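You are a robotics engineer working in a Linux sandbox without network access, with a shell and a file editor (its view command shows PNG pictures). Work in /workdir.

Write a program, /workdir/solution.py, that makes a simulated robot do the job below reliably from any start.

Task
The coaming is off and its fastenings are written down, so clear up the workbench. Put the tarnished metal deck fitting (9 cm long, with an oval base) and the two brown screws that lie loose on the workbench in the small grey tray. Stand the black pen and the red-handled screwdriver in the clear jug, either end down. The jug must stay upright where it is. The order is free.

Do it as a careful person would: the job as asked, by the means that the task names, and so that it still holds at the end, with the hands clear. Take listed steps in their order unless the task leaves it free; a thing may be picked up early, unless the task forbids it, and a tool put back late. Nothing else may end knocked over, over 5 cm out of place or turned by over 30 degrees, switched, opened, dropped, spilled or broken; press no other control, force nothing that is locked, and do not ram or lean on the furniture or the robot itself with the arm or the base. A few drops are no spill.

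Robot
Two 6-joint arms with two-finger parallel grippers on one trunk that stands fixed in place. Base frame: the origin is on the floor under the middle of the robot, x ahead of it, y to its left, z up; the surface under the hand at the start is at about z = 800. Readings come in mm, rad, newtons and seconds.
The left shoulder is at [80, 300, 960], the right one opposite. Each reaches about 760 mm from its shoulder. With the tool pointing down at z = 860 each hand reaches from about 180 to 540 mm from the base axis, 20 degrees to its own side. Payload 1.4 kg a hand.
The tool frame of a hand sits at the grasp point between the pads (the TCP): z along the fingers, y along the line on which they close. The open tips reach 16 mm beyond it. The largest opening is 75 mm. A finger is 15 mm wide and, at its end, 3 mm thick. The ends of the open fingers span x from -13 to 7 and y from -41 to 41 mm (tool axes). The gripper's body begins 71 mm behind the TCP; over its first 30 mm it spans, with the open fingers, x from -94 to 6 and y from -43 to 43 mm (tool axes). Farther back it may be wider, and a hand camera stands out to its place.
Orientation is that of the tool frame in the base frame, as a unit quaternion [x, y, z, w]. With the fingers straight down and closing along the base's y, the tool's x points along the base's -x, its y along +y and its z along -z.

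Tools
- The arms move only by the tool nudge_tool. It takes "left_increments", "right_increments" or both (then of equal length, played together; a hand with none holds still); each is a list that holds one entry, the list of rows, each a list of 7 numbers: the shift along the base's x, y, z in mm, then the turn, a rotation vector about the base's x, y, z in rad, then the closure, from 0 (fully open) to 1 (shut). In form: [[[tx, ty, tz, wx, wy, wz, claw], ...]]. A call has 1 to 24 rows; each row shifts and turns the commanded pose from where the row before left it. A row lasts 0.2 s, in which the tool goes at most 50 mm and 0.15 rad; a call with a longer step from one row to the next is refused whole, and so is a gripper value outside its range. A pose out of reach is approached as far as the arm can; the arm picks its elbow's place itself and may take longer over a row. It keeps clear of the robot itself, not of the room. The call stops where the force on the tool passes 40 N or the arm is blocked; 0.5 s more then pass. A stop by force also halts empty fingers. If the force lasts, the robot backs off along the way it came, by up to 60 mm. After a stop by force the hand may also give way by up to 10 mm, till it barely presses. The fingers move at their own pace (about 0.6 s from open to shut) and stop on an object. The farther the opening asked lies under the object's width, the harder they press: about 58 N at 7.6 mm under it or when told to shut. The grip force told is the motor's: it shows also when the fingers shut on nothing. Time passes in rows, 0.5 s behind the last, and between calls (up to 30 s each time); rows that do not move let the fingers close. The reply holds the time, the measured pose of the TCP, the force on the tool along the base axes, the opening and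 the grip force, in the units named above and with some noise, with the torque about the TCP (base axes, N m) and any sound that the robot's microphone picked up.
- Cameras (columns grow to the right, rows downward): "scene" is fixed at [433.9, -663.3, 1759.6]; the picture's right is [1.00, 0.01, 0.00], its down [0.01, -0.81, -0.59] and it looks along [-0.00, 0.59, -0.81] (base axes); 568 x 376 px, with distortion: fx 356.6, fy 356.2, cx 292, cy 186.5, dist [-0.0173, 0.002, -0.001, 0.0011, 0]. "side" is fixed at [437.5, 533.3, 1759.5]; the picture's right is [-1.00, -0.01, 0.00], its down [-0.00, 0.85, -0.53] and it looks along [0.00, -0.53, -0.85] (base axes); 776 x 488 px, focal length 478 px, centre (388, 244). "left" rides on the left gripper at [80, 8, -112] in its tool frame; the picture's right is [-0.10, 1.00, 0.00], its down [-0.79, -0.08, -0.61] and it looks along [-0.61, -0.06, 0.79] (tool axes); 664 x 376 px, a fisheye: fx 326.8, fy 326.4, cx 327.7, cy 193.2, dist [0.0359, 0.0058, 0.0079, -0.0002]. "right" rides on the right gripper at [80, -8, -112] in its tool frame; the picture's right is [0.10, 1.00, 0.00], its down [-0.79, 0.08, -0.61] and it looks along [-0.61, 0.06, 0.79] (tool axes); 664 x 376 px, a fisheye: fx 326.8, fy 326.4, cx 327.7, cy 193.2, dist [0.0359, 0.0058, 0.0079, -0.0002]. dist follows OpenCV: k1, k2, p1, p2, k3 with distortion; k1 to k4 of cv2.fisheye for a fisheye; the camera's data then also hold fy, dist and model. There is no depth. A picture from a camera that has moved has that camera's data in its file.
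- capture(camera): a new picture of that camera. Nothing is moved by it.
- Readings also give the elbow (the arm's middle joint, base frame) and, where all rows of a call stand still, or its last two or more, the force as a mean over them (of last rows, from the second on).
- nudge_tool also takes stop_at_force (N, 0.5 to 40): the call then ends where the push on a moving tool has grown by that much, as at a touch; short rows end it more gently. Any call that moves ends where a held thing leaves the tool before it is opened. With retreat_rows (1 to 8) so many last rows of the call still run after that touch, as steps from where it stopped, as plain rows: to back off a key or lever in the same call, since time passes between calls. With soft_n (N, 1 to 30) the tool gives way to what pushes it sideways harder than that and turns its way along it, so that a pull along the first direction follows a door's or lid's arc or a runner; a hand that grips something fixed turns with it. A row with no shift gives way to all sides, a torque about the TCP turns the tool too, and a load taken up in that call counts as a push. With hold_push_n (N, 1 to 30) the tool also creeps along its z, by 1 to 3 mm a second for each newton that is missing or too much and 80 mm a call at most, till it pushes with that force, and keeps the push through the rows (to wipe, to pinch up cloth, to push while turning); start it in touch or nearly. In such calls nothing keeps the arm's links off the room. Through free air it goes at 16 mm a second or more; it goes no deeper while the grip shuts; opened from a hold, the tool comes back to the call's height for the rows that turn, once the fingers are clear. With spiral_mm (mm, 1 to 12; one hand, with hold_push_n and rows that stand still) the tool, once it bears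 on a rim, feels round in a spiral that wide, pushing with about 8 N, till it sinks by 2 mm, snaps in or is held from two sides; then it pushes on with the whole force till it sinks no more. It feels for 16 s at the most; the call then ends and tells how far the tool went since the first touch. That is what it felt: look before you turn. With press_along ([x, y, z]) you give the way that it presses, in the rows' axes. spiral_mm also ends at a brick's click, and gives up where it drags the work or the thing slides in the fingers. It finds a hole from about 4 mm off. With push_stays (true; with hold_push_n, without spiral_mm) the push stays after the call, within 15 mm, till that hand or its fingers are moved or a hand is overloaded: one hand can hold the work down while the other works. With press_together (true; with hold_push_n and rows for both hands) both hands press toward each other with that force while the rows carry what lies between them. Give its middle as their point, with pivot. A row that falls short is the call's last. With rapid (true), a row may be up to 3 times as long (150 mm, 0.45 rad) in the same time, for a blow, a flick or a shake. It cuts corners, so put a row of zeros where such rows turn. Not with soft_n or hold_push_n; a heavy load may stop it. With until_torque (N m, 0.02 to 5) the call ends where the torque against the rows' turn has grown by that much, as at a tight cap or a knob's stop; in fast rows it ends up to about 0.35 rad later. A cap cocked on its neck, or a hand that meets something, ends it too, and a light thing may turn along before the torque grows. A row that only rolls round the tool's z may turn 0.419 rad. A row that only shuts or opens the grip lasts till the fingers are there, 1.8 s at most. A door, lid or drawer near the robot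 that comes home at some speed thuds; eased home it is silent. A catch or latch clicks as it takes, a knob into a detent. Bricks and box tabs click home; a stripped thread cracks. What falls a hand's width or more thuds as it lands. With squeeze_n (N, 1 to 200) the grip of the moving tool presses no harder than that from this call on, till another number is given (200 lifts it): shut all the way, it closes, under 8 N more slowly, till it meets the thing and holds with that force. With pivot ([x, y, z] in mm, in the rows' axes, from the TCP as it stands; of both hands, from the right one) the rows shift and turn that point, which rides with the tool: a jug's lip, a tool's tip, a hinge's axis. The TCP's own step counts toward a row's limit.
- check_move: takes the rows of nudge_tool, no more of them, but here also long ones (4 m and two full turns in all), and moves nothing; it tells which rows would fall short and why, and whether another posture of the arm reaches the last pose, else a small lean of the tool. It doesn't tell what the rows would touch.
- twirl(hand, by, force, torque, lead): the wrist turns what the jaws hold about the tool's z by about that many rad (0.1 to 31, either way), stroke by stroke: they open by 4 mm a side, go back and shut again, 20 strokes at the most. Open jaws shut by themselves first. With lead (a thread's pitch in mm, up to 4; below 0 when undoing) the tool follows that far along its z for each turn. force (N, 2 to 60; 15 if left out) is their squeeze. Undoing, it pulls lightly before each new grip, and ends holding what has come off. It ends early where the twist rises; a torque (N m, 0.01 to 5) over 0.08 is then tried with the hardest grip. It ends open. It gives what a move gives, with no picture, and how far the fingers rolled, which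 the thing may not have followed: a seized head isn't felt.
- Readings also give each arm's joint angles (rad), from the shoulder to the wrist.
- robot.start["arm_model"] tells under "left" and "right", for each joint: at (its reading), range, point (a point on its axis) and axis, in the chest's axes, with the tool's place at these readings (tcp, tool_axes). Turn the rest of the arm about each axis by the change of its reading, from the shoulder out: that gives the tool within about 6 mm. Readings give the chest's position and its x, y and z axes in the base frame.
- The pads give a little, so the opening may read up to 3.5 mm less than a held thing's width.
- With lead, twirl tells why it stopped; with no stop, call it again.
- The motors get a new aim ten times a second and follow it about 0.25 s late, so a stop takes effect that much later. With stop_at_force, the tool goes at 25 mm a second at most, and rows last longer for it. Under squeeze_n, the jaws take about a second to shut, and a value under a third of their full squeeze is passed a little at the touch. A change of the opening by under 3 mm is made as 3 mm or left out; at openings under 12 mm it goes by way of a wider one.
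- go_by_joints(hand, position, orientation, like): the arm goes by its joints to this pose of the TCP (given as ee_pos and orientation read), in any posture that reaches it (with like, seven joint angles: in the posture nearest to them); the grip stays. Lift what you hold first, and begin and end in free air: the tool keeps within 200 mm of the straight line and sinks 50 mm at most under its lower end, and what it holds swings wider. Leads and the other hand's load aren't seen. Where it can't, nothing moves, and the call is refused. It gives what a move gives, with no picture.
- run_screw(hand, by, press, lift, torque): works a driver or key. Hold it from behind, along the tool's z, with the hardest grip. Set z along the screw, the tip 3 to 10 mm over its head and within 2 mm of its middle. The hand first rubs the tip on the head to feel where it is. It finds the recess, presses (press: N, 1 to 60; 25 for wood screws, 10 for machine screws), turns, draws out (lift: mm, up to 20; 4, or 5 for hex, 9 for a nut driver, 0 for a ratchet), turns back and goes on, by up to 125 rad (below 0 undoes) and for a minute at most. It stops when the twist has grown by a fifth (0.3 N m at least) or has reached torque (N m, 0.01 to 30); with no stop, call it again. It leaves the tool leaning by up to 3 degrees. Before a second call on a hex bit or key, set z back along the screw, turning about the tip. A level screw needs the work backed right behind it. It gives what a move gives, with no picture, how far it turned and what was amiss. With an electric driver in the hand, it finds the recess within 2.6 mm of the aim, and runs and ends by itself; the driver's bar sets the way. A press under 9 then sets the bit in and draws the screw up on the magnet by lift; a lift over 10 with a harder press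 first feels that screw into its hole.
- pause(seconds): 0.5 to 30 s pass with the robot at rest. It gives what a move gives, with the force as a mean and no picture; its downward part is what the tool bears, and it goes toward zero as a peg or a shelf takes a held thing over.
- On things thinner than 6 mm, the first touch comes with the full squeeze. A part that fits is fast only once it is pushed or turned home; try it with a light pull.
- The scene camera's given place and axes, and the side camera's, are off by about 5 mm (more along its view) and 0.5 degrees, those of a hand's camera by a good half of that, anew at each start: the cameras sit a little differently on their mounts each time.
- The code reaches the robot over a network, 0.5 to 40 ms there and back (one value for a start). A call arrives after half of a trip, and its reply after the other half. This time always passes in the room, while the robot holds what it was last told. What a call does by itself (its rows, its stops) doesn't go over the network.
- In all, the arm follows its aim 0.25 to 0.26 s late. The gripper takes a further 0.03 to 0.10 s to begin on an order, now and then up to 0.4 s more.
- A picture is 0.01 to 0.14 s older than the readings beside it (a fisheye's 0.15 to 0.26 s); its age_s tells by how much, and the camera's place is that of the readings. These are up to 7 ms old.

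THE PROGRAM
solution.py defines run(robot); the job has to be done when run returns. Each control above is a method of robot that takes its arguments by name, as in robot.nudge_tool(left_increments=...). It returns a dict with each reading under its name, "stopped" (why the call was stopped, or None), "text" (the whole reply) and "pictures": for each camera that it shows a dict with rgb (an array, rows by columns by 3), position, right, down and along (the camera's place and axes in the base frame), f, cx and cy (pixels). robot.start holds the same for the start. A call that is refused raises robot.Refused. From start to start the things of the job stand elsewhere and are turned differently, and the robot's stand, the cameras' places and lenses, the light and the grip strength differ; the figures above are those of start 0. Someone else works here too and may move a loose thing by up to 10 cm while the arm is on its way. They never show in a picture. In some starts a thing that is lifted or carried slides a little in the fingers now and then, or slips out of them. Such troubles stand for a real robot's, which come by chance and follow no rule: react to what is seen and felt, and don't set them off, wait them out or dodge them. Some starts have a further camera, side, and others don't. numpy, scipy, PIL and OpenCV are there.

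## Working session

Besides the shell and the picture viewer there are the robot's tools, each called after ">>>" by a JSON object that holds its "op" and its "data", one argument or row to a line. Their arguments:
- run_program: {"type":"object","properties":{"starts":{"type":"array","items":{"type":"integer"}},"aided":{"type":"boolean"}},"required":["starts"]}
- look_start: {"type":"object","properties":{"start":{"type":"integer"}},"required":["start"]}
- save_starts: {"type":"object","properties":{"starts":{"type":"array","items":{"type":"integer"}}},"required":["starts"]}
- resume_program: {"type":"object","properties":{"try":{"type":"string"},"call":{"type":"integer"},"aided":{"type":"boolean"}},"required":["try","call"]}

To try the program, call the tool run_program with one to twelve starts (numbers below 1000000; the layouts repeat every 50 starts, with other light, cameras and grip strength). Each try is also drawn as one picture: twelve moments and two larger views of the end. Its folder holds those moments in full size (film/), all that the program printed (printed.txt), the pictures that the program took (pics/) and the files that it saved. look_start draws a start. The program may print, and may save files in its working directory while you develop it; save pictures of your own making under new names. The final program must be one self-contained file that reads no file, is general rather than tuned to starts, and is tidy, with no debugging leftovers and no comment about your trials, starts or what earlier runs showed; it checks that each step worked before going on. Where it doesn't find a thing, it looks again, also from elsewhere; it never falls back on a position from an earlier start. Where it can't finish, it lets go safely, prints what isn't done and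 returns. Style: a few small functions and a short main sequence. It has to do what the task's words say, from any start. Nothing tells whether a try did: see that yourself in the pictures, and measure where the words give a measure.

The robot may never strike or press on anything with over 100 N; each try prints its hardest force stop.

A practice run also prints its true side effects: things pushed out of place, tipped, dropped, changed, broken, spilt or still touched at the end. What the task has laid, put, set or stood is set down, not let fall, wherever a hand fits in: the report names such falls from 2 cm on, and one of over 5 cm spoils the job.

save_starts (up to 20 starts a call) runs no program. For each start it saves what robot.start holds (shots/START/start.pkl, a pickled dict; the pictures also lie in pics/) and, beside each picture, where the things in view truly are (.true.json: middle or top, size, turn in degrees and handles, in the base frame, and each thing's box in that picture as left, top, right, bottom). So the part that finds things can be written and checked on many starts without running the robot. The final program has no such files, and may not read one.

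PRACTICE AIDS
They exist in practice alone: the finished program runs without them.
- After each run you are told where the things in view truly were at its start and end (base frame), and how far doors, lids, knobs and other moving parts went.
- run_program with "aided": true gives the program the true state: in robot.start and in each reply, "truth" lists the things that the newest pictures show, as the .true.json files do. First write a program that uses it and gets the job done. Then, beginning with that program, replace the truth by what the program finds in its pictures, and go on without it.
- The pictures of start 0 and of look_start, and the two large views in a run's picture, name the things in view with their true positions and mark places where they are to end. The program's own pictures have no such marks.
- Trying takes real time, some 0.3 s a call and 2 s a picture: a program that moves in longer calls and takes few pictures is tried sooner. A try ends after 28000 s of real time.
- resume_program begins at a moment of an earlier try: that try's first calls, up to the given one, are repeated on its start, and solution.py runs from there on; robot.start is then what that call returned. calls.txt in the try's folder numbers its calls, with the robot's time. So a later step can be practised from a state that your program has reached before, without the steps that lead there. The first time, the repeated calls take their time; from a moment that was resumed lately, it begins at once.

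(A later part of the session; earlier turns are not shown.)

>>> {"op": "run_program", "data": {
  "starts": [0,2,3,4,5,6,7,8],
  "aided": true
}}

```text
start 0: the program ran to its end; ended at 369 s after 195 calls; force stops 0; side effects: none; picture: runs/011_start0/film.png
truly, at the start (base frame, mm): red screwdriver middle [463.0, -376.0, 813.0], turned -88.0 degrees; measuring jug middle [609.0, -3.0, 872.0], turned 96.0 degrees; black pen middle [584.0, -155.0, 806.0], turned 165.0 degrees; old bronze screw middle [432.0, 45.0, 805.0], turned 44.0 degrees; screw tray middle [431.0, 309.0, 816.0], turned 89.0 degrees; old bronze screw middle [362.0, 337.0, 805.0], turned 71.0 degrees; fairlead middle [644.0, 199.0, 820.0], turned -139.0 degrees; wooden wedge middle [620.0, 390.0, 809.0], turned -180.0 degrees; spare pack release button middle [523.0, -340.0, 825.0], slid to -0.0 (shut 0.0, open 4.0); wooden wedge middle [620.0, 436.0, 809.0], turned -180.0 degrees; battery charger middle [610.0, -485.0, 824.0], turned 90.0 degrees; battery charger plug middle [595.0, -648.0, 875.0], turned -180.0 degrees; wooden wedge middle [620.0, 482.0, 809.0], turned -180.0 degrees; battery charger cord middle [608.0, -607.0, 811.0]; battery pack middle [580.0, -340.0, 822.0], turned 180.0 degrees; aft toe rail middle [738.0, 343.0, 819.0], turned 90.0 degrees
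truly, at the end (base frame, mm): red screwdriver middle [625.0, -4.0, 868.0], turned -144.0 degrees; measuring jug middle [607.0, -6.0, 872.0], turned 92.0 degrees; black pen middle [624.0, -31.0, 850.0], turned -108.0 degrees; old bronze screw middle [410.0, 332.0, 807.0], turned 117.0 degrees; screw tray middle [434.0, 310.0, 816.0], turned 89.0 degrees; old bronze screw middle [439.0, 345.0, 808.0], turned 89.0 degrees; fairlead middle [442.0, 311.0, 827.0], turned 106.0 degrees; spare pack release button middle [523.0, -340.0, 825.0], slid to -0.0 (shut 0.0, open 4.0); battery pack middle [580.0, -340.0, 822.0], turned 180.0 degrees; battery charger middle [610.0, -485.0, 824.0], turned 90.0 degrees; wooden wedge middle [620.0, 436.0, 809.0], turned -180.0 degrees; wooden wedge middle [620.0, 482.0, 809.0], turned -180.0 degrees; wooden wedge middle [620.0, 390.0, 809.0], turned -180.0 degrees; battery charger plug middle [595.0, -648.0, 875.0], turned -180.0 degrees; battery charger cord middle [608.0, -607.0, 811.0]
truly, parts that move: spare pack release button slides from 0 (shut) to 4 (open) mm: -0 at the start, -0 to -0 on the way, -0 at the end

start 2: the program ran to its end; ended at 614 s after 307 calls; force stops 0; side effects: none; picture: runs/011_start2/film.png
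truly, at the start (base frame, mm): red screwdriver middle [363.0, -170.0, 813.0], turned 112.0 degrees; measuring jug middle [526.0, -149.0, 872.0], turned 170.0 degrees; black pen middle [382.0, -294.0, 806.0], turned -159.0 degrees; old bronze screw middle [486.0, -55.0, 805.0], turned 2.0 degrees; screw tray middle [363.0, 163.0, 816.0], turned 53.0 degrees; old bronze screw middle [383.0, 29.0, 805.0], turned -97.0 degrees; fairlead middle [617.0, 30.0, 820.0], turned 94.0 degrees; spare pack release button middle [473.0, -440.0, 825.0], slid to -0.0 (shut 0.0, open 4.0); wooden wedge middle [570.0, 290.0, 809.0], turned -180.0 degrees; wooden wedge middle [570.0, 336.0, 809.0], turned -180.0 degrees; wooden wedge middle [570.0, 382.0, 809.0], turned -180.0 degrees; battery pack middle [530.0, -440.0, 822.0], turned 180.0 degrees; aft toe rail middle [688.0, 243.0, 819.0], turned 90.0 degrees; forward toe rail middle [688.0, -402.0, 819.0], turned 90.0 degrees; battery charger middle [560.0, -585.0, 824.0], turned 90.0 degrees; sanding block middle [755.0, 260.0, 815.0], turned 92.0 degrees
truly, at the end (base frame, mm): red screwdriver middle [541.0, -156.0, 852.0], turned 177.0 degrees; measuring jug middle [526.0, -149.0, 872.0], turned 170.0 degrees; black pen middle [559.0, -122.0, 868.0], turned 81.0 degrees; old bronze screw middle [357.0, 221.0, 807.0], turned 128.0 degrees; screw tray middle [353.0, 170.0, 816.0], turned 59.0 degrees; old bronze screw middle [367.0, 214.0, 815.0], turned 90.0 degrees; fairlead middle [363.0, 184.0, 816.0], turned -76.0 degrees; spare pack release button middle [473.0, -440.0, 825.0], slid to -0.0 (shut 0.0, open 4.0); battery pack middle [530.0, -440.0, 822.0], turned 180.0 degrees; wooden wedge middle [570.0, 382.0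, 809.0], turned -180.0 degrees; wooden wedge middle [570.0, 336.0, 809.0], turned -180.0 degrees; battery charger middle [560.0, -585.0, 824.0], turned 90.0 degrees; wooden wedge middle [570.0, 290.0, 809.0], turned -180.0 degrees; battery charger plug middle [545.0, -748.0, 875.0], turned -180.0 degrees; battery charger cord middle [558.0, -707.0, 811.0]; forward toe rail middle [688.0, -402.0, 819.0], turned 90.0 degrees
truly, parts that move: spare pack release button slides from 0 (shut) to 4 (open) mm: -0 at the start, -0 to -0 on the way, -0 at the end
the screw wasn't gripped
the screw isn't where it was
the screw isn't where it was
the screw isn't where it was
stopped in row 5 (left hand): the held thing left the tool; the commanded pose is now the measured one
the jug isn't where it was
not done: ['fitting']

start 3: the program ran to its end; ended at 383 s after 209 calls; force stops 0; side effects: none; picture: runs/011_start3/film.png
truly, at the start (base frame, mm): red screwdriver middle [387.0, -297.0, 813.0], turned 95.0 degrees; measuring jug middle [595.0, -100.0, 872.0], turned 0.0 degrees; black pen middle [628.0, -356.0, 806.0], turned -160.0 degrees; old bronze screw middle [448.0, -6.0, 805.0], turned 154.0 degrees; screw tray middle [463.0, 240.0, 816.0], turned 9.0 degrees; old bronze screw middle [348.0, 226.0, 805.0], turned 82.0 degrees; fairlead middle [654.0, 137.0, 820.0], turned 153.0 degrees; spare pack release button middle [523.0, -440.0, 825.0], slid to -0.0 (shut 0.0, open 4.0); wooden wedge middle [620.0, 290.0, 809.0], turned -180.0 degrees; wooden wedge middle [620.0, 336.0, 809.0], turned -180.0 degrees; battery pack middle [580.0, -440.0, 822.0], turned 180.0 degrees; wooden wedge middle [620.0, 382.0, 809.0], turned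 -180.0 degrees; aft toe rail middle [738.0, 243.0, 819.0], turned 90.0 degrees; forward toe rail middle [738.0, -402.0, 819.0], turned 90.0 degrees; battery charger middle [610.0, -585.0, 824.0], turned 90.0 degrees; sanding block middle [805.0, 260.0, 815.0], turned 92.0 degrees
truly, at the end (base frame, mm): red screwdriver middle [591.0, -79.0, 868.0], turned -127.0 degrees; measuring jug middle [595.0, -100.0, 872.0], turned 0.0 degrees; black pen middle [611.0, -89.0, 868.0], turned -152.0 degrees; old bronze screw middle [491.0, 240.0, 807.0], turned 109.0 degrees; screw tray middle [451.0, 239.0, 816.0], turned 10.0 degrees; old bronze screw middle [479.0, 249.0, 808.0], turned -68.0 degrees; fairlead middle [463.0, 237.0, 830.0], turned -174.0 degrees; spare pack release button middle [523.0, -440.0, 825.0], slid to -0.0 (shut 0.0, open 4.0); battery pack middle [580.0, -440.0, 822.0], turned 180.0 degrees; battery charger middle [610.0, -585.0, 824.0], turned 90.0 degrees; wooden wedge middle [620.0, 382.0, 809.0], turned -180.0 degrees; wooden wedge middle [620.0, 336.0, 809.0], turned -180.0 degrees; battery charger plug middle [595.0, -748.0, 875.0], turned -180.0 degrees
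truly, parts that move: spare pack release button slides from 0 (shut) to 4 (open) mm: -0 at the start, -0 to -0 on the way, -0 at the end
stopped in row 6 (right hand): the held thing left the tool; the commanded pose is now the measured one

start 4: the simulator could not run this start; take another

start 5: the program ran to its end; ended at 528 s after 276 calls; force stops 0; side effects: none; picture: runs/011_start5/film.png
truly, at the start (base frame, mm): red screwdriver middle [503.0, -213.0, 813.0], turned -91.0 degrees; measuring jug middle [595.0, 0.0, 872.0], turned 0.0 degrees; black pen middle [645.0, -109.0, 806.0], turned 153.0 degrees; old bronze screw middle [544.0, 146.0, 805.0], turned -65.0 degrees; screw tray middle [577.0, 282.0, 816.0], turned 131.0 degrees; old bronze screw middle [405.0, 165.0, 805.0], turned -126.0 degrees; fairlead middle [663.0, 121.0, 820.0], turned 37.0 degrees; spare pack release button middle [523.0, -340.0, 825.0], slid to -0.0 (shut 0.0, open 4.0); battery pack middle [580.0, -340.0, 822.0], turned 180.0 degrees; wooden wedge middle [620.0, 390.0, 809.0], turned -180.0 degrees; wooden wedge middle [620.0, 436.0, 809.0], turned -180.0 degrees; wooden wedge middle [620.0, 482.0, 809.0], turned -180.0 degrees; battery charger middle [610.0, -485.0, 824.0], turned 90.0 degrees; forward toe rail middle [738.0, -302.0, 819.0], turned 90.0 degrees; aft toe rail middle [738.0, 343.0, 819.0], turned 90.0 degrees; battery charger cord middle [608.0, -607.0, 811.0]
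truly, at the end (base frame, mm): red screwdriver middle [623.0, 26.0, 869.0], turned -117.0 degrees; measuring jug middle [611.0, 12.0, 872.0], turned -2.0 degrees; black pen middle [606.0, 17.0, 870.0], turned -144.0 degrees; old bronze screw middle [551.0, 304.0, 809.0], turned -48.0 degrees; screw tray middle [579.0, 280.0, 816.0], turned 132.0 degrees; old bronze screw middle [557.0, 313.0, 807.0], turned -51.0 degrees; fairlead middle [596.0, 270.0, 824.0], turned 1.0 degrees; spare pack release button middle [523.0, -340.0, 825.0], slid to -0.0 (shut 0.0, open 4.0); battery pack middle [580.0, -340.0, 822.0], turned 180.0 degrees; battery charger middle [610.0, -485.0, 824.0], turned 90.0 degrees; wooden wedge middle [620.0, 436.0, 809.0], turned -180.0 degrees; wooden wedge middle [620.0, 482.0, 809.0], turned -180.0 degrees; wooden wedge middle [620.0, 390.0, 809.0], turned -180.0 degrees; battery charger plug middle [595.0, -648.0, 875.0], turned -180.0 degrees; battery charger cord middle [608.0, -607.0, 811.0]
truly, parts that move: spare pack release button slides from 0 (shut) to 4 (open) mm: -0 at the start, -0 to -0 on the way, -0 at the end
the pen wasn't gripped
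the pen wasn't gripped
the pen wasn't gripped

start 6: the simulator could not run this start; take another

start 7: the simulator could not run this start; take another

start 8: the simulator could not run this start; take another
```

```bash
cd /workdir; ls runs | tail -8; ls -l --time-style=full-iso runs/011_*/events.txt runs/011_*/solution.py; for s in 0 2; do echo == $s; cat runs/011_start$s/events.txt | grep -v 'plan_put\|rose'; done
```

```text
011_start0
011_start2
011_start3
011_start4
011_start5
011_start6
011_start7
011_start8
-rw-r--r-- 1 agent agent  6226 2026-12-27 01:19:43.616298573 +0000 runs/011_start0/events.txt
-rw-r--r-- 1 agent agent 48337 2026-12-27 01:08:29.830448467 +0000 runs/011_start0/solution.py
-rw-r--r-- 1 agent agent 10049 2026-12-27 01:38:04.532249132 +0000 runs/011_start2/events.txt
-rw-r--r-- 1 agent agent 48337 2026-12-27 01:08:29.538628062 +0000 runs/011_start2/solution.py
-rw-r--r-- 1 agent agent  7477 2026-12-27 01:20:35.116296260 +0000 runs/011_start3/events.txt
-rw-r--r-- 1 agent agent 48337 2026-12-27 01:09:13.162934603 +0000 runs/011_start3/solution.py
-rw-r--r-- 1 agent agent  9791 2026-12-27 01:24:21.928286074 +0000 runs/011_start4/events.txt
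-rw-r--r-- 1 agent agent 48337 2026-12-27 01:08:29.017579034 +0000 runs/011_start4/solution.py
-rw-r--r-- 1 agent agent  8865 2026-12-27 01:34:43.688258152 +0000 runs/011_start5/events.txt
-rw-r--r-- 1 agent agent 48337 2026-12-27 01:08:29.957404158 +0000 runs/011_start5/solution.py
-rw-r--r-- 1 agent agent  8612 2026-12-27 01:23:21.128288805 +0000 runs/011_start6/events.txt
-rw-r--r-- 1 agent agent 48337 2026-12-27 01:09:12.525738832 +0000 runs/011_start6/solution.py
-rw-r--r-- 1 agent agent 10278 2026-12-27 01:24:06.692286759 +0000 runs/011_start7/events.txt
-rw-r--r-- 1 agent agent 48337 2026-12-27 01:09:12.031306646 +0000 runs/011_start7/solution.py
-rw-r--r-- 1 agent agent  9402 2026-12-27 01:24:21.472286095 +0000 runs/011_start8/events.txt
-rw-r--r-- 1 agent agent 48337 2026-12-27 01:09:13.279504938 +0000 runs/011_start8/solution.py
== 0
  42.9 find tray v0 0.78 (431,308|89) off(0,-1,-0) z816 
  42.9 find screwdriver v0 0.75 (462,-375|-88) off(-1,1,0) z813 
  42.9 find jug v0 0.47 (611,-20|-11) off(0,-1,0) z872 
  42.9 find pen v0 0.64 (581,-155|-15) off(-3,0,0) z806 
  42.9 find fitting v0 0.71 (640,193|43) off(-4,-6,2) z820 
  42.9 find screw v0 0.71 (433,46|46) off(1,1,2) z805 
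  42.9 find screw v0 0.59 (362,338|72) off(0,1,1) z805 
  42.9 plan_pick screw left (432,46,816|h45 t2 l-2) open 47 InTray [2.9, 10.2]
  73.0    MOVED old bronze screw [363. 114. 804.] by 98
  73.0 find screw v12 0.79 (362,114|86) off(-1,0,-4) z804 reg 0.5deg 3.5mm
  76.5 find screw v13 0.72 (362,115|83) off(-1,1,-7) z804 reg 0.3deg 2.4mm
  76.5 plan_pick screw left (363,115,816|h-96 t-1 l-2) open 47 InTray [3.1, 10.2]
  91.0   touch high 2.8 miss [-0.8 -1.8] [-0.4  0.  -0.3] Fz 5.6 w 46.5
  92.5   grip 0 -> w 3.6 f 58
  98.2    MOVED old bronze screw [517. 291. 975.] by 235
  98.2   held v14 screw w 3.6 true centre in planned frame [-5.  1. -5.]
  98.2 find tray v14 1.05 (429,308|89) off(-2,-1,-0) z816 reg 0.8deg 3.5mm
 107.0   touch high 0.3 miss [ 2.2 -1.5] [-0.3 -0.   0.2] Fz 5.5 w 3.6
 108.8   grip 18 -> w 17.7 f 0
 110.5 plan_pick screw left (359,332,818|h79 t27 l-9) open 23 InTray [13.9, 17.1]
 121.6    MOVED old bronze screw [426. 335. 809.] by 64
 121.6    MOVED screw tray [435. 310. 816.] by 4
 121.6 find screw v15 0.68 (362,339|72) off(0,2,1) z805 reg 0.6deg 3.3mm
 121.6 plan_pick screw left (359,332,817|h75 t34 l-6) open 22 InTray [13.4, 17.1]
 132.8   touch high 3.9 miss [-0.7  0.4] [ 0.3 -0.1  0.2] Fz 6.4 w 22.1
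 134.1   grip 0 -> w 3.6 f 58
 139.5    MOVED old bronze screw [522. 292. 983.] by 9
 139.5   held v16 screw w 3.6 true centre in planned frame [ 1.  1. -1.]
 139.5 find tray v16 1.05 (435,309|89) off(0,-1,-0) z816 reg 0.5deg 3.0mm
 148.2   touch high 3.1 miss [0.1 1.9] [ 0.5 -0.1  0.2] Fz 5.1 w 3.6
 149.3   grip 18 -> w 17.7 f 0
 151.1 plan_pick fitting left (629,185,817|h39 t39 l-3) open 74 OnBench [12.6, 12.4]
 157.4    MOVED old bronze screw [418. 334. 808.] by 8
 157.4    MOVED old bronze screw [440. 346. 808.] by 18
 157.4 find fitting v17 0.53 (639,194|43) off(-5,-5,2) z820 reg 0.7deg 1.3mm
 157.4 plan_pick fitting left (627,185,817|h40 t39 l-4) open 73 InTray [11.9, 12.4]
 168.8   touch high 5.6 miss [ 3.3 -0.4] [ 0.9 -1.1  0.2] Fz 4.5 w 74.9
 170.3   grip 0 -> w 29.6 f 58
 172.1   LAG [-10.   2. -37.] [ 0.  4. -0.]
 179.5    MOVED fairlead [529. 316. 995.] by 240
 179.5   held v18 fitting w 29.6 true centre in planned frame [ 2.  2. 17.]
 179.5 find tray v18 0.98 (432,308|89) off(-2,-2,-0) z816 reg 0.2deg 1.5mm
 188.9   touch high -2.9 miss [ 3.  -1.5] [-0.7 -0.   0.1] Fz 2.3 w 29.6
 190.7   grip 44 -> w 43.7 f 0
 192.4 plan_pick pen right (567,-152,817|h-14 t20 l3) open 52 OnBench [2063.0, 13.2]
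 202.4    MOVED old bronze screw [410. 332. 807.] by 8
 202.4    MOVED fairlead [442. 311. 827.] by 189
 202.4 find pen v19 0.81 (582,-155|-13) off(-2,0,2) z806 reg 0.6deg 2.9mm
 202.4 plan_pick pen right (568,-152,817|h-14 t21 l2) open 50 OnBench [2185.1, 13.1]
 213.0   touch high 1.5 miss [1.5 1.2] [ 0.  -0.7  0. ] Fz 6.6 w 49.9
 214.3   grip 0 -> w 9.9 f 58
 228.6   touch high 2.4 miss [-1.4  1.6] [0.2 0.4 0.1] Fz 4.6 w 9.9
 229.9   grip 24 -> w 23.7 f 0
 231.6 plan_pick pen right (433,-65,817|h-66 t-13 l-2) open 47 InJug [6.2, 12.5]
 242.8    MOVED black pen [402. -18. 806.] by 228
 242.8 find pen v20 0.63 (401,-21|117) off(-1,-3,0) z806 reg 1.0deg 5.4mm
 242.8 plan_pick pen right (428,-72,817|h-67 t-16 l-2) open 51 InJug [6.3, 12.6]
 251.9   touch high 2.8 miss [2.1 0.4] [-0.3  0.1 -0.1] Fz 5.3 w 50.4
 253.5   grip 0 -> w 10.4 f 58
 262.5    MOVED black pen [ 556. -167.  925.] by 123
 262.5   held v21 pen w 10.4 true centre in planned frame [ 6. -4.  3.]
 262.5 find jug v21 0.53 (611,-20|-11) off(0,-1,0) z872 reg 0.4deg 4.7mm
 276.1   touch high 2.5 miss [4.6 2.8] [ 1.5 -2.3  0.1] Fz 5.0 w 10.4
 277.4   grip 24 -> w 24.4 f 0
 280.1 plan_pick screwdriver right (459,-316,817|h101 t-19 l1) open 59 InJug [12.2, 12.7]
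 288.3    MOVED black pen [641.  -8. 868.] by 169
 288.3 find screwdriver v22 1.20 (463,-376|-88) off(0,0,0) z813 reg 0.6deg 5.7mm
 288.3 plan_pick screwdriver right (460,-317,818|h97 t-20 l-2) open 62 InJug [11.5, 12.7]
 298.8   touch high 0.1 miss [-0.   0.2] [-0.7 -0.2 -0.2] Fz 6.1 w 61.9
 300.4   grip 0 -> w 25.2 f 58
 308.9    MOVED red screwdriver [465.  30. 922.] by 420
 308.9   held v23 screwdriver w 25.2 true centre in planned frame [ 4.  0. -2.]
 308.9 find jug v23 0.52 (609,-21|-11) off(-0,-0,0) z872 reg 0.4deg 1.2mm
 322.8   touch high 0.4 miss [4.4 1.8] [ 1.4 -2.8 -0.2] Fz 3.3 w 25.2
 324.1   grip 39 -> w 39.3 f 0
 334.6    MOVED red screwdriver [625.  -4. 868.] by 172
 334.6    MOVED black pen [624. -31. 850.] by 34
 367.1 find tray v24 0.78 (434,308|89) off(0,-2,-0) z816 
 367.1 find jug v24 0.48 (606,-23|-11) off(-2,-1,0) z872 
 367.1 find screwdriver v24 0.20 (538,404|-5) done 
 367.1 find pen v24 0.08 (586,367|179) done 
 367.1 find fitting v24 0.22 (533,-326|69) done 
 367.1 find screw v24 0.20 (567,462|57) done 
 367.1 find screw v24 0.20 (567,462|57) done 
 367.1 end cpu 122
== 2
  43.7 find tray v0 0.69 (362,164|54) off(-1,1,1) z816 
  43.7 find screwdriver v0 0.89 (362,-171|112) off(-1,-1,-0) z813 
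  43.7 find jug v0 0.59 (540,-152|-11) off(-2,-0,-0) z872 
  43.7 find pen v0 0.47 (382,-295|23) off(0,-1,2) z806 
  43.7 find fitting v0 0.49 (610,33|89) off(-7,3,-5) z820 
  43.7 find screw v0 0.74 (381,26|83) off(-2,-3,0) z805 
  43.7 find screw v0 0.66 (488,-54|0) off(2,1,-2) z805 
  43.7 plan_pick screw left (382,32,817|h-96 t26 l-1) open 48 InTray [3.8, 10.2]
  72.9 find screw v12 0.72 (381,27|83) off(-2,-2,0) z805 reg 0.5deg 1.7mm
  72.9 plan_pick screw left (381,27,816|h-100 t2 l1) open 46 InTray [2.9, 10.2]
  81.8   touch high 0.4 miss [ 0.6 -1.2] [-0.  -0.2  0.3] Fz 5.3 w 45.8
  83.3   grip 0 -> w 0.0 f 41
  85.1 TROUBLE pick the screw wasn't gripped
  85.1 plan_pick screw left (381,30,817|h-96 t11 l-1) open 48 InTray [3.6, 10.2]
  89.8    MOVED old bronze screw [312. -11. 805.] by 81
  89.8 find screw v13 0.14 (393,16|92) off(81,27,38) z805 reg 0.2deg 0.7mm
  89.8 TROUBLE inspect the screw isn't where it was
  89.8 plan_pick screw left (380,26,817|h-96 t-4 l2) open 45 InTray [2.8, 10.2]
  95.2 find screw v14 0.11 (392,19|95) off(80,30,41) z805 reg 0.4deg 0.3mm
  95.2 TROUBLE inspect the screw isn't where it was
  95.2 plan_pick screw left (381,28,816|h-99 t2 l2) open 48 InTray [2.9, 10.2]
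  99.6 find screw v15 0.11 (376,88|160) off(64,99,-74) z805 reg 0.4deg 1.7mm
  99.6 TROUBLE inspect the screw isn't where it was
  99.6 plan_pick screw left (482,-53,818|h5 t25 l-8) open 41 InTray [5.7, 5.7, 12.4, 12.2]
 111.8 find screw v16 0.83 (488,-53|0) off(2,2,-2) z805 reg 0.6deg 4.0mm
 111.8 plan_pick screw left (482,-52,818|h8 t25 l-9) open 45 InTray [6.1, 12.2]
 122.4   touch high 2.5 miss [ 1.6 -1.4] [ 0.4 -0.1  0.3] Fz 5.6 w 45.6
 124.0   grip 0 -> w 3.2 f 54
 130.1    MOVED old bronze screw [416.  89. 989.] by 196
 130.1   held v17 screw w 3.2 true centre in planned frame [-9.  4. -2.]
 130.1 find tray v17 1.03 (362,165|54) off(-1,2,1) z816 reg 0.4deg 4.6mm
 138.6   touch high 1.6 miss [ 0.2 -1.4] [ 0.4 -0.3 -0. ] Fz 5.8 w 3.4
 139.9   grip 17 -> w 17.4 f 0
 141.7 plan_pick fitting left (606,49,820|h-80 t38 l12) open 65 InTray [20.3, 20.3]
 152.3    MOVED old bronze screw [375. 185. 808.] by 156
 152.3 find fitting v18 0.50 (609,34|86) off(-8,4,-8) z820 reg 0.5deg 2.6mm
 152.3 plan_pick fitting left (606,49,820|h-85 t41 l12) open 64 InTray [20.7, 21.1]
 163.2   touch high 1.4 miss [-0.7 -0.5] [-0.8  0.4 -0. ] Fz 3.7 w 64.0
 164.8   grip 0 -> w 31.6 f 53
 175.2    MOVED fairlead [448. 111. 985.] by 250
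 175.2   held v19 fitting w 31.6 true centre in planned frame [-3.  0. 15.]
 175.2 find tray v19 0.95 (361,165|54) off(-2,2,1) z816 reg 0.2deg 1.7mm
 183.9 STOPPED stopped in row 5 (left hand): the held thing left the tool; the commanded pose is now the measured one
 183.9 TROUBLE touch_down stopped in row 5 (left hand): the held thing left the tool; the commanded pose is now the measured one
 183.9 plan_pick pen right (381,-295,816|h23 t1 l-1) open 51 OnBench [1601.5, 12.5]
 193.2    MOVED old bronze screw [361. 220. 807.] by 38
 193.2    MOVED screw tray [356. 169. 816.] by 9
 193.2    MOVED fairlead [359. 181. 820.] by 200
 193.2 find pen v20 0.74 (383,-294|23) off(1,0,2) z806 reg 0.2deg 0.8mm
 193.2 plan_pick pen right (384,-293,816|h23 t0 l-1) open 51 OnBench [1596.2, 12.5]
 202.8   touch high -2.0 miss [ 0.2 -1.6] [-0.1 -0.3 -0.3] Fz 5.1 w 50.4
 204.4   grip 0 -> w 10.0 f 52
 217.4   touch high -2.0 miss [ 1.5 -2.8] [-0.3  0.  -0.4] Fz 5.2 w 10.0
 218.9   grip 24 -> w 24.0 f 0
 220.6 plan_pick pen right (365,-395,817|h83 t-22 l-1) open 51 InJug [2.2, 12.5]
 231.9    MOVED black pen [ 357. -451.  806.] by 159
 231.9 find pen v21 0.62 (359,-452|-99) off(2,-1,1) z806 reg 0.5deg 2.6mm
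 231.9 plan_pick pen right (368,-397,817|h82 t-23 l1) open 49 InJug [2.2, 12.5]
 241.7   touch high -2.0 miss [-1.3  1.2] [-0.2  0.1 -0. ] Fz 5.2 w 49.0
 243.2   grip 0 -> w 12.6 f 53
 251.7    MOVED black pen [417. -80. 931.] by 250
 251.7   held v22 pen w 12.6 true centre in planned frame [ 1. -0.  2.]
 251.7 find jug v22 0.47 (548,-146|-11) off(6,6,-0) z872 reg 0.4deg 1.1mm
 263.5   touch high -1.9 miss [ 3.2 -2.9] [ 0.  -1.  -0.3] Fz 3.1 w 12.6
 264.9   grip 27 -> w 26.8 f 0
 267.6 plan_pick screwdriver right (384,-226,817|h-69 t-25 l-1) open 65 InJug [8.0, 12.6]
 276.3    MOVED black pen [ 572. -147.  867.] by 181
 276.3 find screwdriver v23 1.23 (363,-171|112) off(0,-1,-0) z813 reg 0.4deg 1.1mm
 276.3 plan_pick screwdriver right (385,-226,817|h-73 t-25 l-1) open 65 InJug [7.0, 12.6]
 286.9   touch high -2.6 miss [0.8 0.8] [ 0.7 -0.3 -0.1] Fz 4.9 w 64.8
 288.5   grip 0 -> w 25.4 f 53
 290.2   route free 5 (66,5)
 297.2    MOVED red screwdriver [ 413. -115.  937.] by 145
 297.2   held v24 screwdriver w 25.4 true centre in planned frame [2. 1. 0.]
 297.2 find jug v24 0.17 (544,-156|-11) off(2,-4,-0) z872 reg 0.4deg 1.7mm
 297.2 TROUBLE inspect the jug isn't where it was
 297.2   route free 7 (7,68)
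 309.4   touch high -0.4 miss [ 1.4 -1.6] [-0.8  0.   0.2] Fz 4.2 w 25.2
 311.2   grip 39 -> w 39.2 f 0
 312.9 plan_pick screwdriver right (338,-207,817|h101 t-25 l-0) open 59 InJug [7.3, 12.6]
 317.6    MOVED red screwdriver [ 347. -272.  813.] by 103
 317.6 find screwdriver v25 1.23 (346,-270|-82) off(-1,2,1) z813 reg 0.4deg 1.3mm
 317.6 plan_pick screwdriver right (337,-211,817|h103 t-25 l0) open 62 InJug [6.9, 12.6]
 327.9   touch high -0.6 miss [0.4 1.2] [ 0.2 -0.1  0.2] Fz 5.8 w 62.0
 329.4   grip 0 -> w 25.4 f 53
 331.2   route free 8 (68,8)
 338.3   held v26 screwdriver w 25.4 true centre in planned frame [ 2. -1.  0.]
 338.3 find jug v26 0.31 (543,-154|-11) off(1,-2,-0) z872 reg 0.2deg 0.4mm
 338.3   route free 13 (13,40)
 351.2   touch high 3.0 miss [0.7 0.3] [ 0.3 -1.3 -0.2] Fz 4.3 w 25.2
 353.0   grip 39 -> w 39.2 f 0
 362.6    MOVED red screwdriver [ 541. -156.  852.] by 159
 362.6    MOVED black pen [ 559. -122.  868.] by 28
 394.8 find tray v27 0.72 (355,170|57) off(-1,1,0) z816 
 394.8 find jug v27 0.45 (541,-151|-11) off(-1,1,-0) z872 
 394.8 find fitting v27 0.25 (372,-330|89) off(13,-511,2) z820 
 394.8 find screw v27 0.60 (308,-14|54) off(-4,-3,0) z805 
 394.8 find screwdriver v27 0.20 (647,526|-88) done 
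 394.8 find pen v27 0.06 (289,-48|-121) done 
 394.8 find screw v27 0.18 (528,275|175) done 
 394.8 plan_pick screw left (308,-14,816|h52 t-0 l-1) open 50 InTray [4.9, 6.7, 10.2, 10.2]
 430.9 find screw v39 0.74 (309,-13|54) off(-3,-2,0) z805 reg 0.4deg 1.3mm
 430.9 plan_pick screw left (310,-12,817|h54 t-6 l0) open 49 InTray [4.3, 10.2]
 440.7   touch high -2.1 miss [-1.1  0.2] [0.1 0.1 0.1] Fz 5.3 w 48.8
 442.2   grip 0 -> w 3.8 f 53
 453.6    MOVED old bronze screw [426. 106. 983.] by 21
 453.6   held v40 screw w 3.8 true centre in planned frame [7. 1. 2.]
 453.6 find tray v40 1.03 (355,171|57) off(-1,2,0) z816 reg 0.4deg 5.8mm
 461.6   touch high 15.0 miss [5.7 1.8] [ 1.1 -1.2  0.2] Fz 5.2 w 3.8
 467.1    MOVED old bronze screw [357. 221. 807.] by 4
 467.1    MOVED screw tray [352. 170. 816.] by 4
 467.1    MOVED old bronze screw [425. 110. 975.] by 9
 467.1    MOVED fairlead [363. 184. 816.] by 6
 467.1   held v41 screw w 3.8 true centre in planned frame [ 0. -0.  3.]
 467.1 find tray v41 1.02 (351,171|57) off(-1,1,-2) z816 reg 0.3deg 1.3mm
 474.9   touch high 25.1 miss [-2.6  2.4] [0.7 0.1 0. ] Fz 7.7 w 3.8
 480.4    MOVED old bronze screw [421. 114. 982.] by 9
 480.4   held v42 screw w 3.8 true centre in planned frame [ 1. -1.  4.]
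 480.4 find tray v42 1.03 (351,171|57) off(-2,1,-2) z816 reg 0.1deg 0.2mm
 488.6   touch high 24.9 miss [-2.9  3.6] [ 0.9 -0.1  0. ] Fz 6.8 w 3.8
 490.0   grip 18 -> w 17.6 f 0
 500.4    MOVED old bronze screw [367. 214. 815.] by 12
 540.8 find tray v43 0.70 (351,170|57) off(-2,0,-2) z816 
 540.8 find jug v43 0.47 (541,-151|-11) off(-1,1,-0) z872 
 540.8 find fitting v43 0.22 (372,-340|89) off(9,-524,-15) z816 
 540.8 find screwdriver v43 0.20 (650,501|-91) done 
 540.8 find pen v43 0.03 (448,-63|146) done 
 540.8 find screw v43 0.19 (529,275|-3) done 
 540.8 find screw v43 0.19 (529,275|-3) done 
 611.6 find tray v55 0.67 (351,171|60) off(-2,1,1) z816 
 611.6 find jug v55 0.50 (541,-151|-11) off(-1,1,-0) z872 
 611.6 find fitting v55 0.23 (372,-332|92) off(9,-516,-12) z816 
 611.6 find screwdriver v55 0.19 (646,504|-88) done 
 611.6 find pen v55 0.03 (448,-63|146) done 
 611.6 find screw v55 0.19 (527,366|0) done 
 611.6 find screw v55 0.19 (527,366|0) done 
 611.6 end cpu 287
```

```bash
cd /workdir && for s in 4 6 7 8; do echo == $s; ls runs/011_start$s; tail -4 runs/011_start$s/events.txt; cat runs/011_start$s/printed.txt 2>/dev/null | tail -5; done; free -g; nproc
```

```text
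== 4
events.txt
pics
printed.txt
solution.py
 498.8 plan_pick pen right (678,-298,818|h26 t32 l-20) open 52 OnBench [8287.2, 22.3]
 510.0   touch high 14.2 miss [ 1.6 -1.5] [-0.2 -0.3 -0.3] Fz 4.2 w 52.0
 511.8   rose w 52.0 z 910
 511.8 TROUBLE pick the pen wasn't gripped
there is no good grip on the pen
the pen wasn't gripped
the pen wasn't gripped
the pen wasn't gripped
the pen wasn't gripped
== 6
events.txt
pics
printed.txt
solution.py
 476.9   rose w 26.6 z 1089
 483.8    MOVED red screwdriver [ 639. -173.  869.] by 9
 483.8    MOVED measuring jug [ 625. -180.  872.] by 7
 483.8    MOVED black pen [ 621. -181.  869.] by 149
stopped in row 1 (right hand): the held thing left the tool; the commanded pose is now the measured one
the fitting wasn't gripped
the fitting wasn't gripped
the fitting wasn't gripped
the fitting wasn't gripped
== 7
events.txt
pics
printed.txt
solution.py
 511.7   rose w 66.0 z 902
 511.7 TROUBLE pick the screwdriver wasn't gripped
 521.2    MOVED measuring jug [519. -27. 872.] by 6
 521.2    MOVED black pen [512.  -1. 867.] by 5
the screwdriver wasn't gripped
the screwdriver wasn't gripped
the screwdriver wasn't gripped
the screwdriver wasn't gripped
the screwdriver wasn't gripped
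== 8
events.txt
pics
printed.txt
solution.py
 492.6   touch high 21.2 miss [9.  5.1] [ 1.6 -2.6 -0.1] Fz 4.7 w 62.1
 494.3   LAG [-12.  -7. -25.] [-2.  4.  0.]
 494.3   rose w 62.1 z 899
 494.3 TROUBLE pick the screwdriver wasn't gripped
the screwdriver wasn't gripped
the screwdriver wasn't gripped
the screwdriver wasn't gripped
the screwdriver wasn't gripped
the screwdriver wasn't gripped
               total        used        free      shared  buff/cache   available
Mem:               3           0           3           0           0           3
Swap:              0           0           0
2
```

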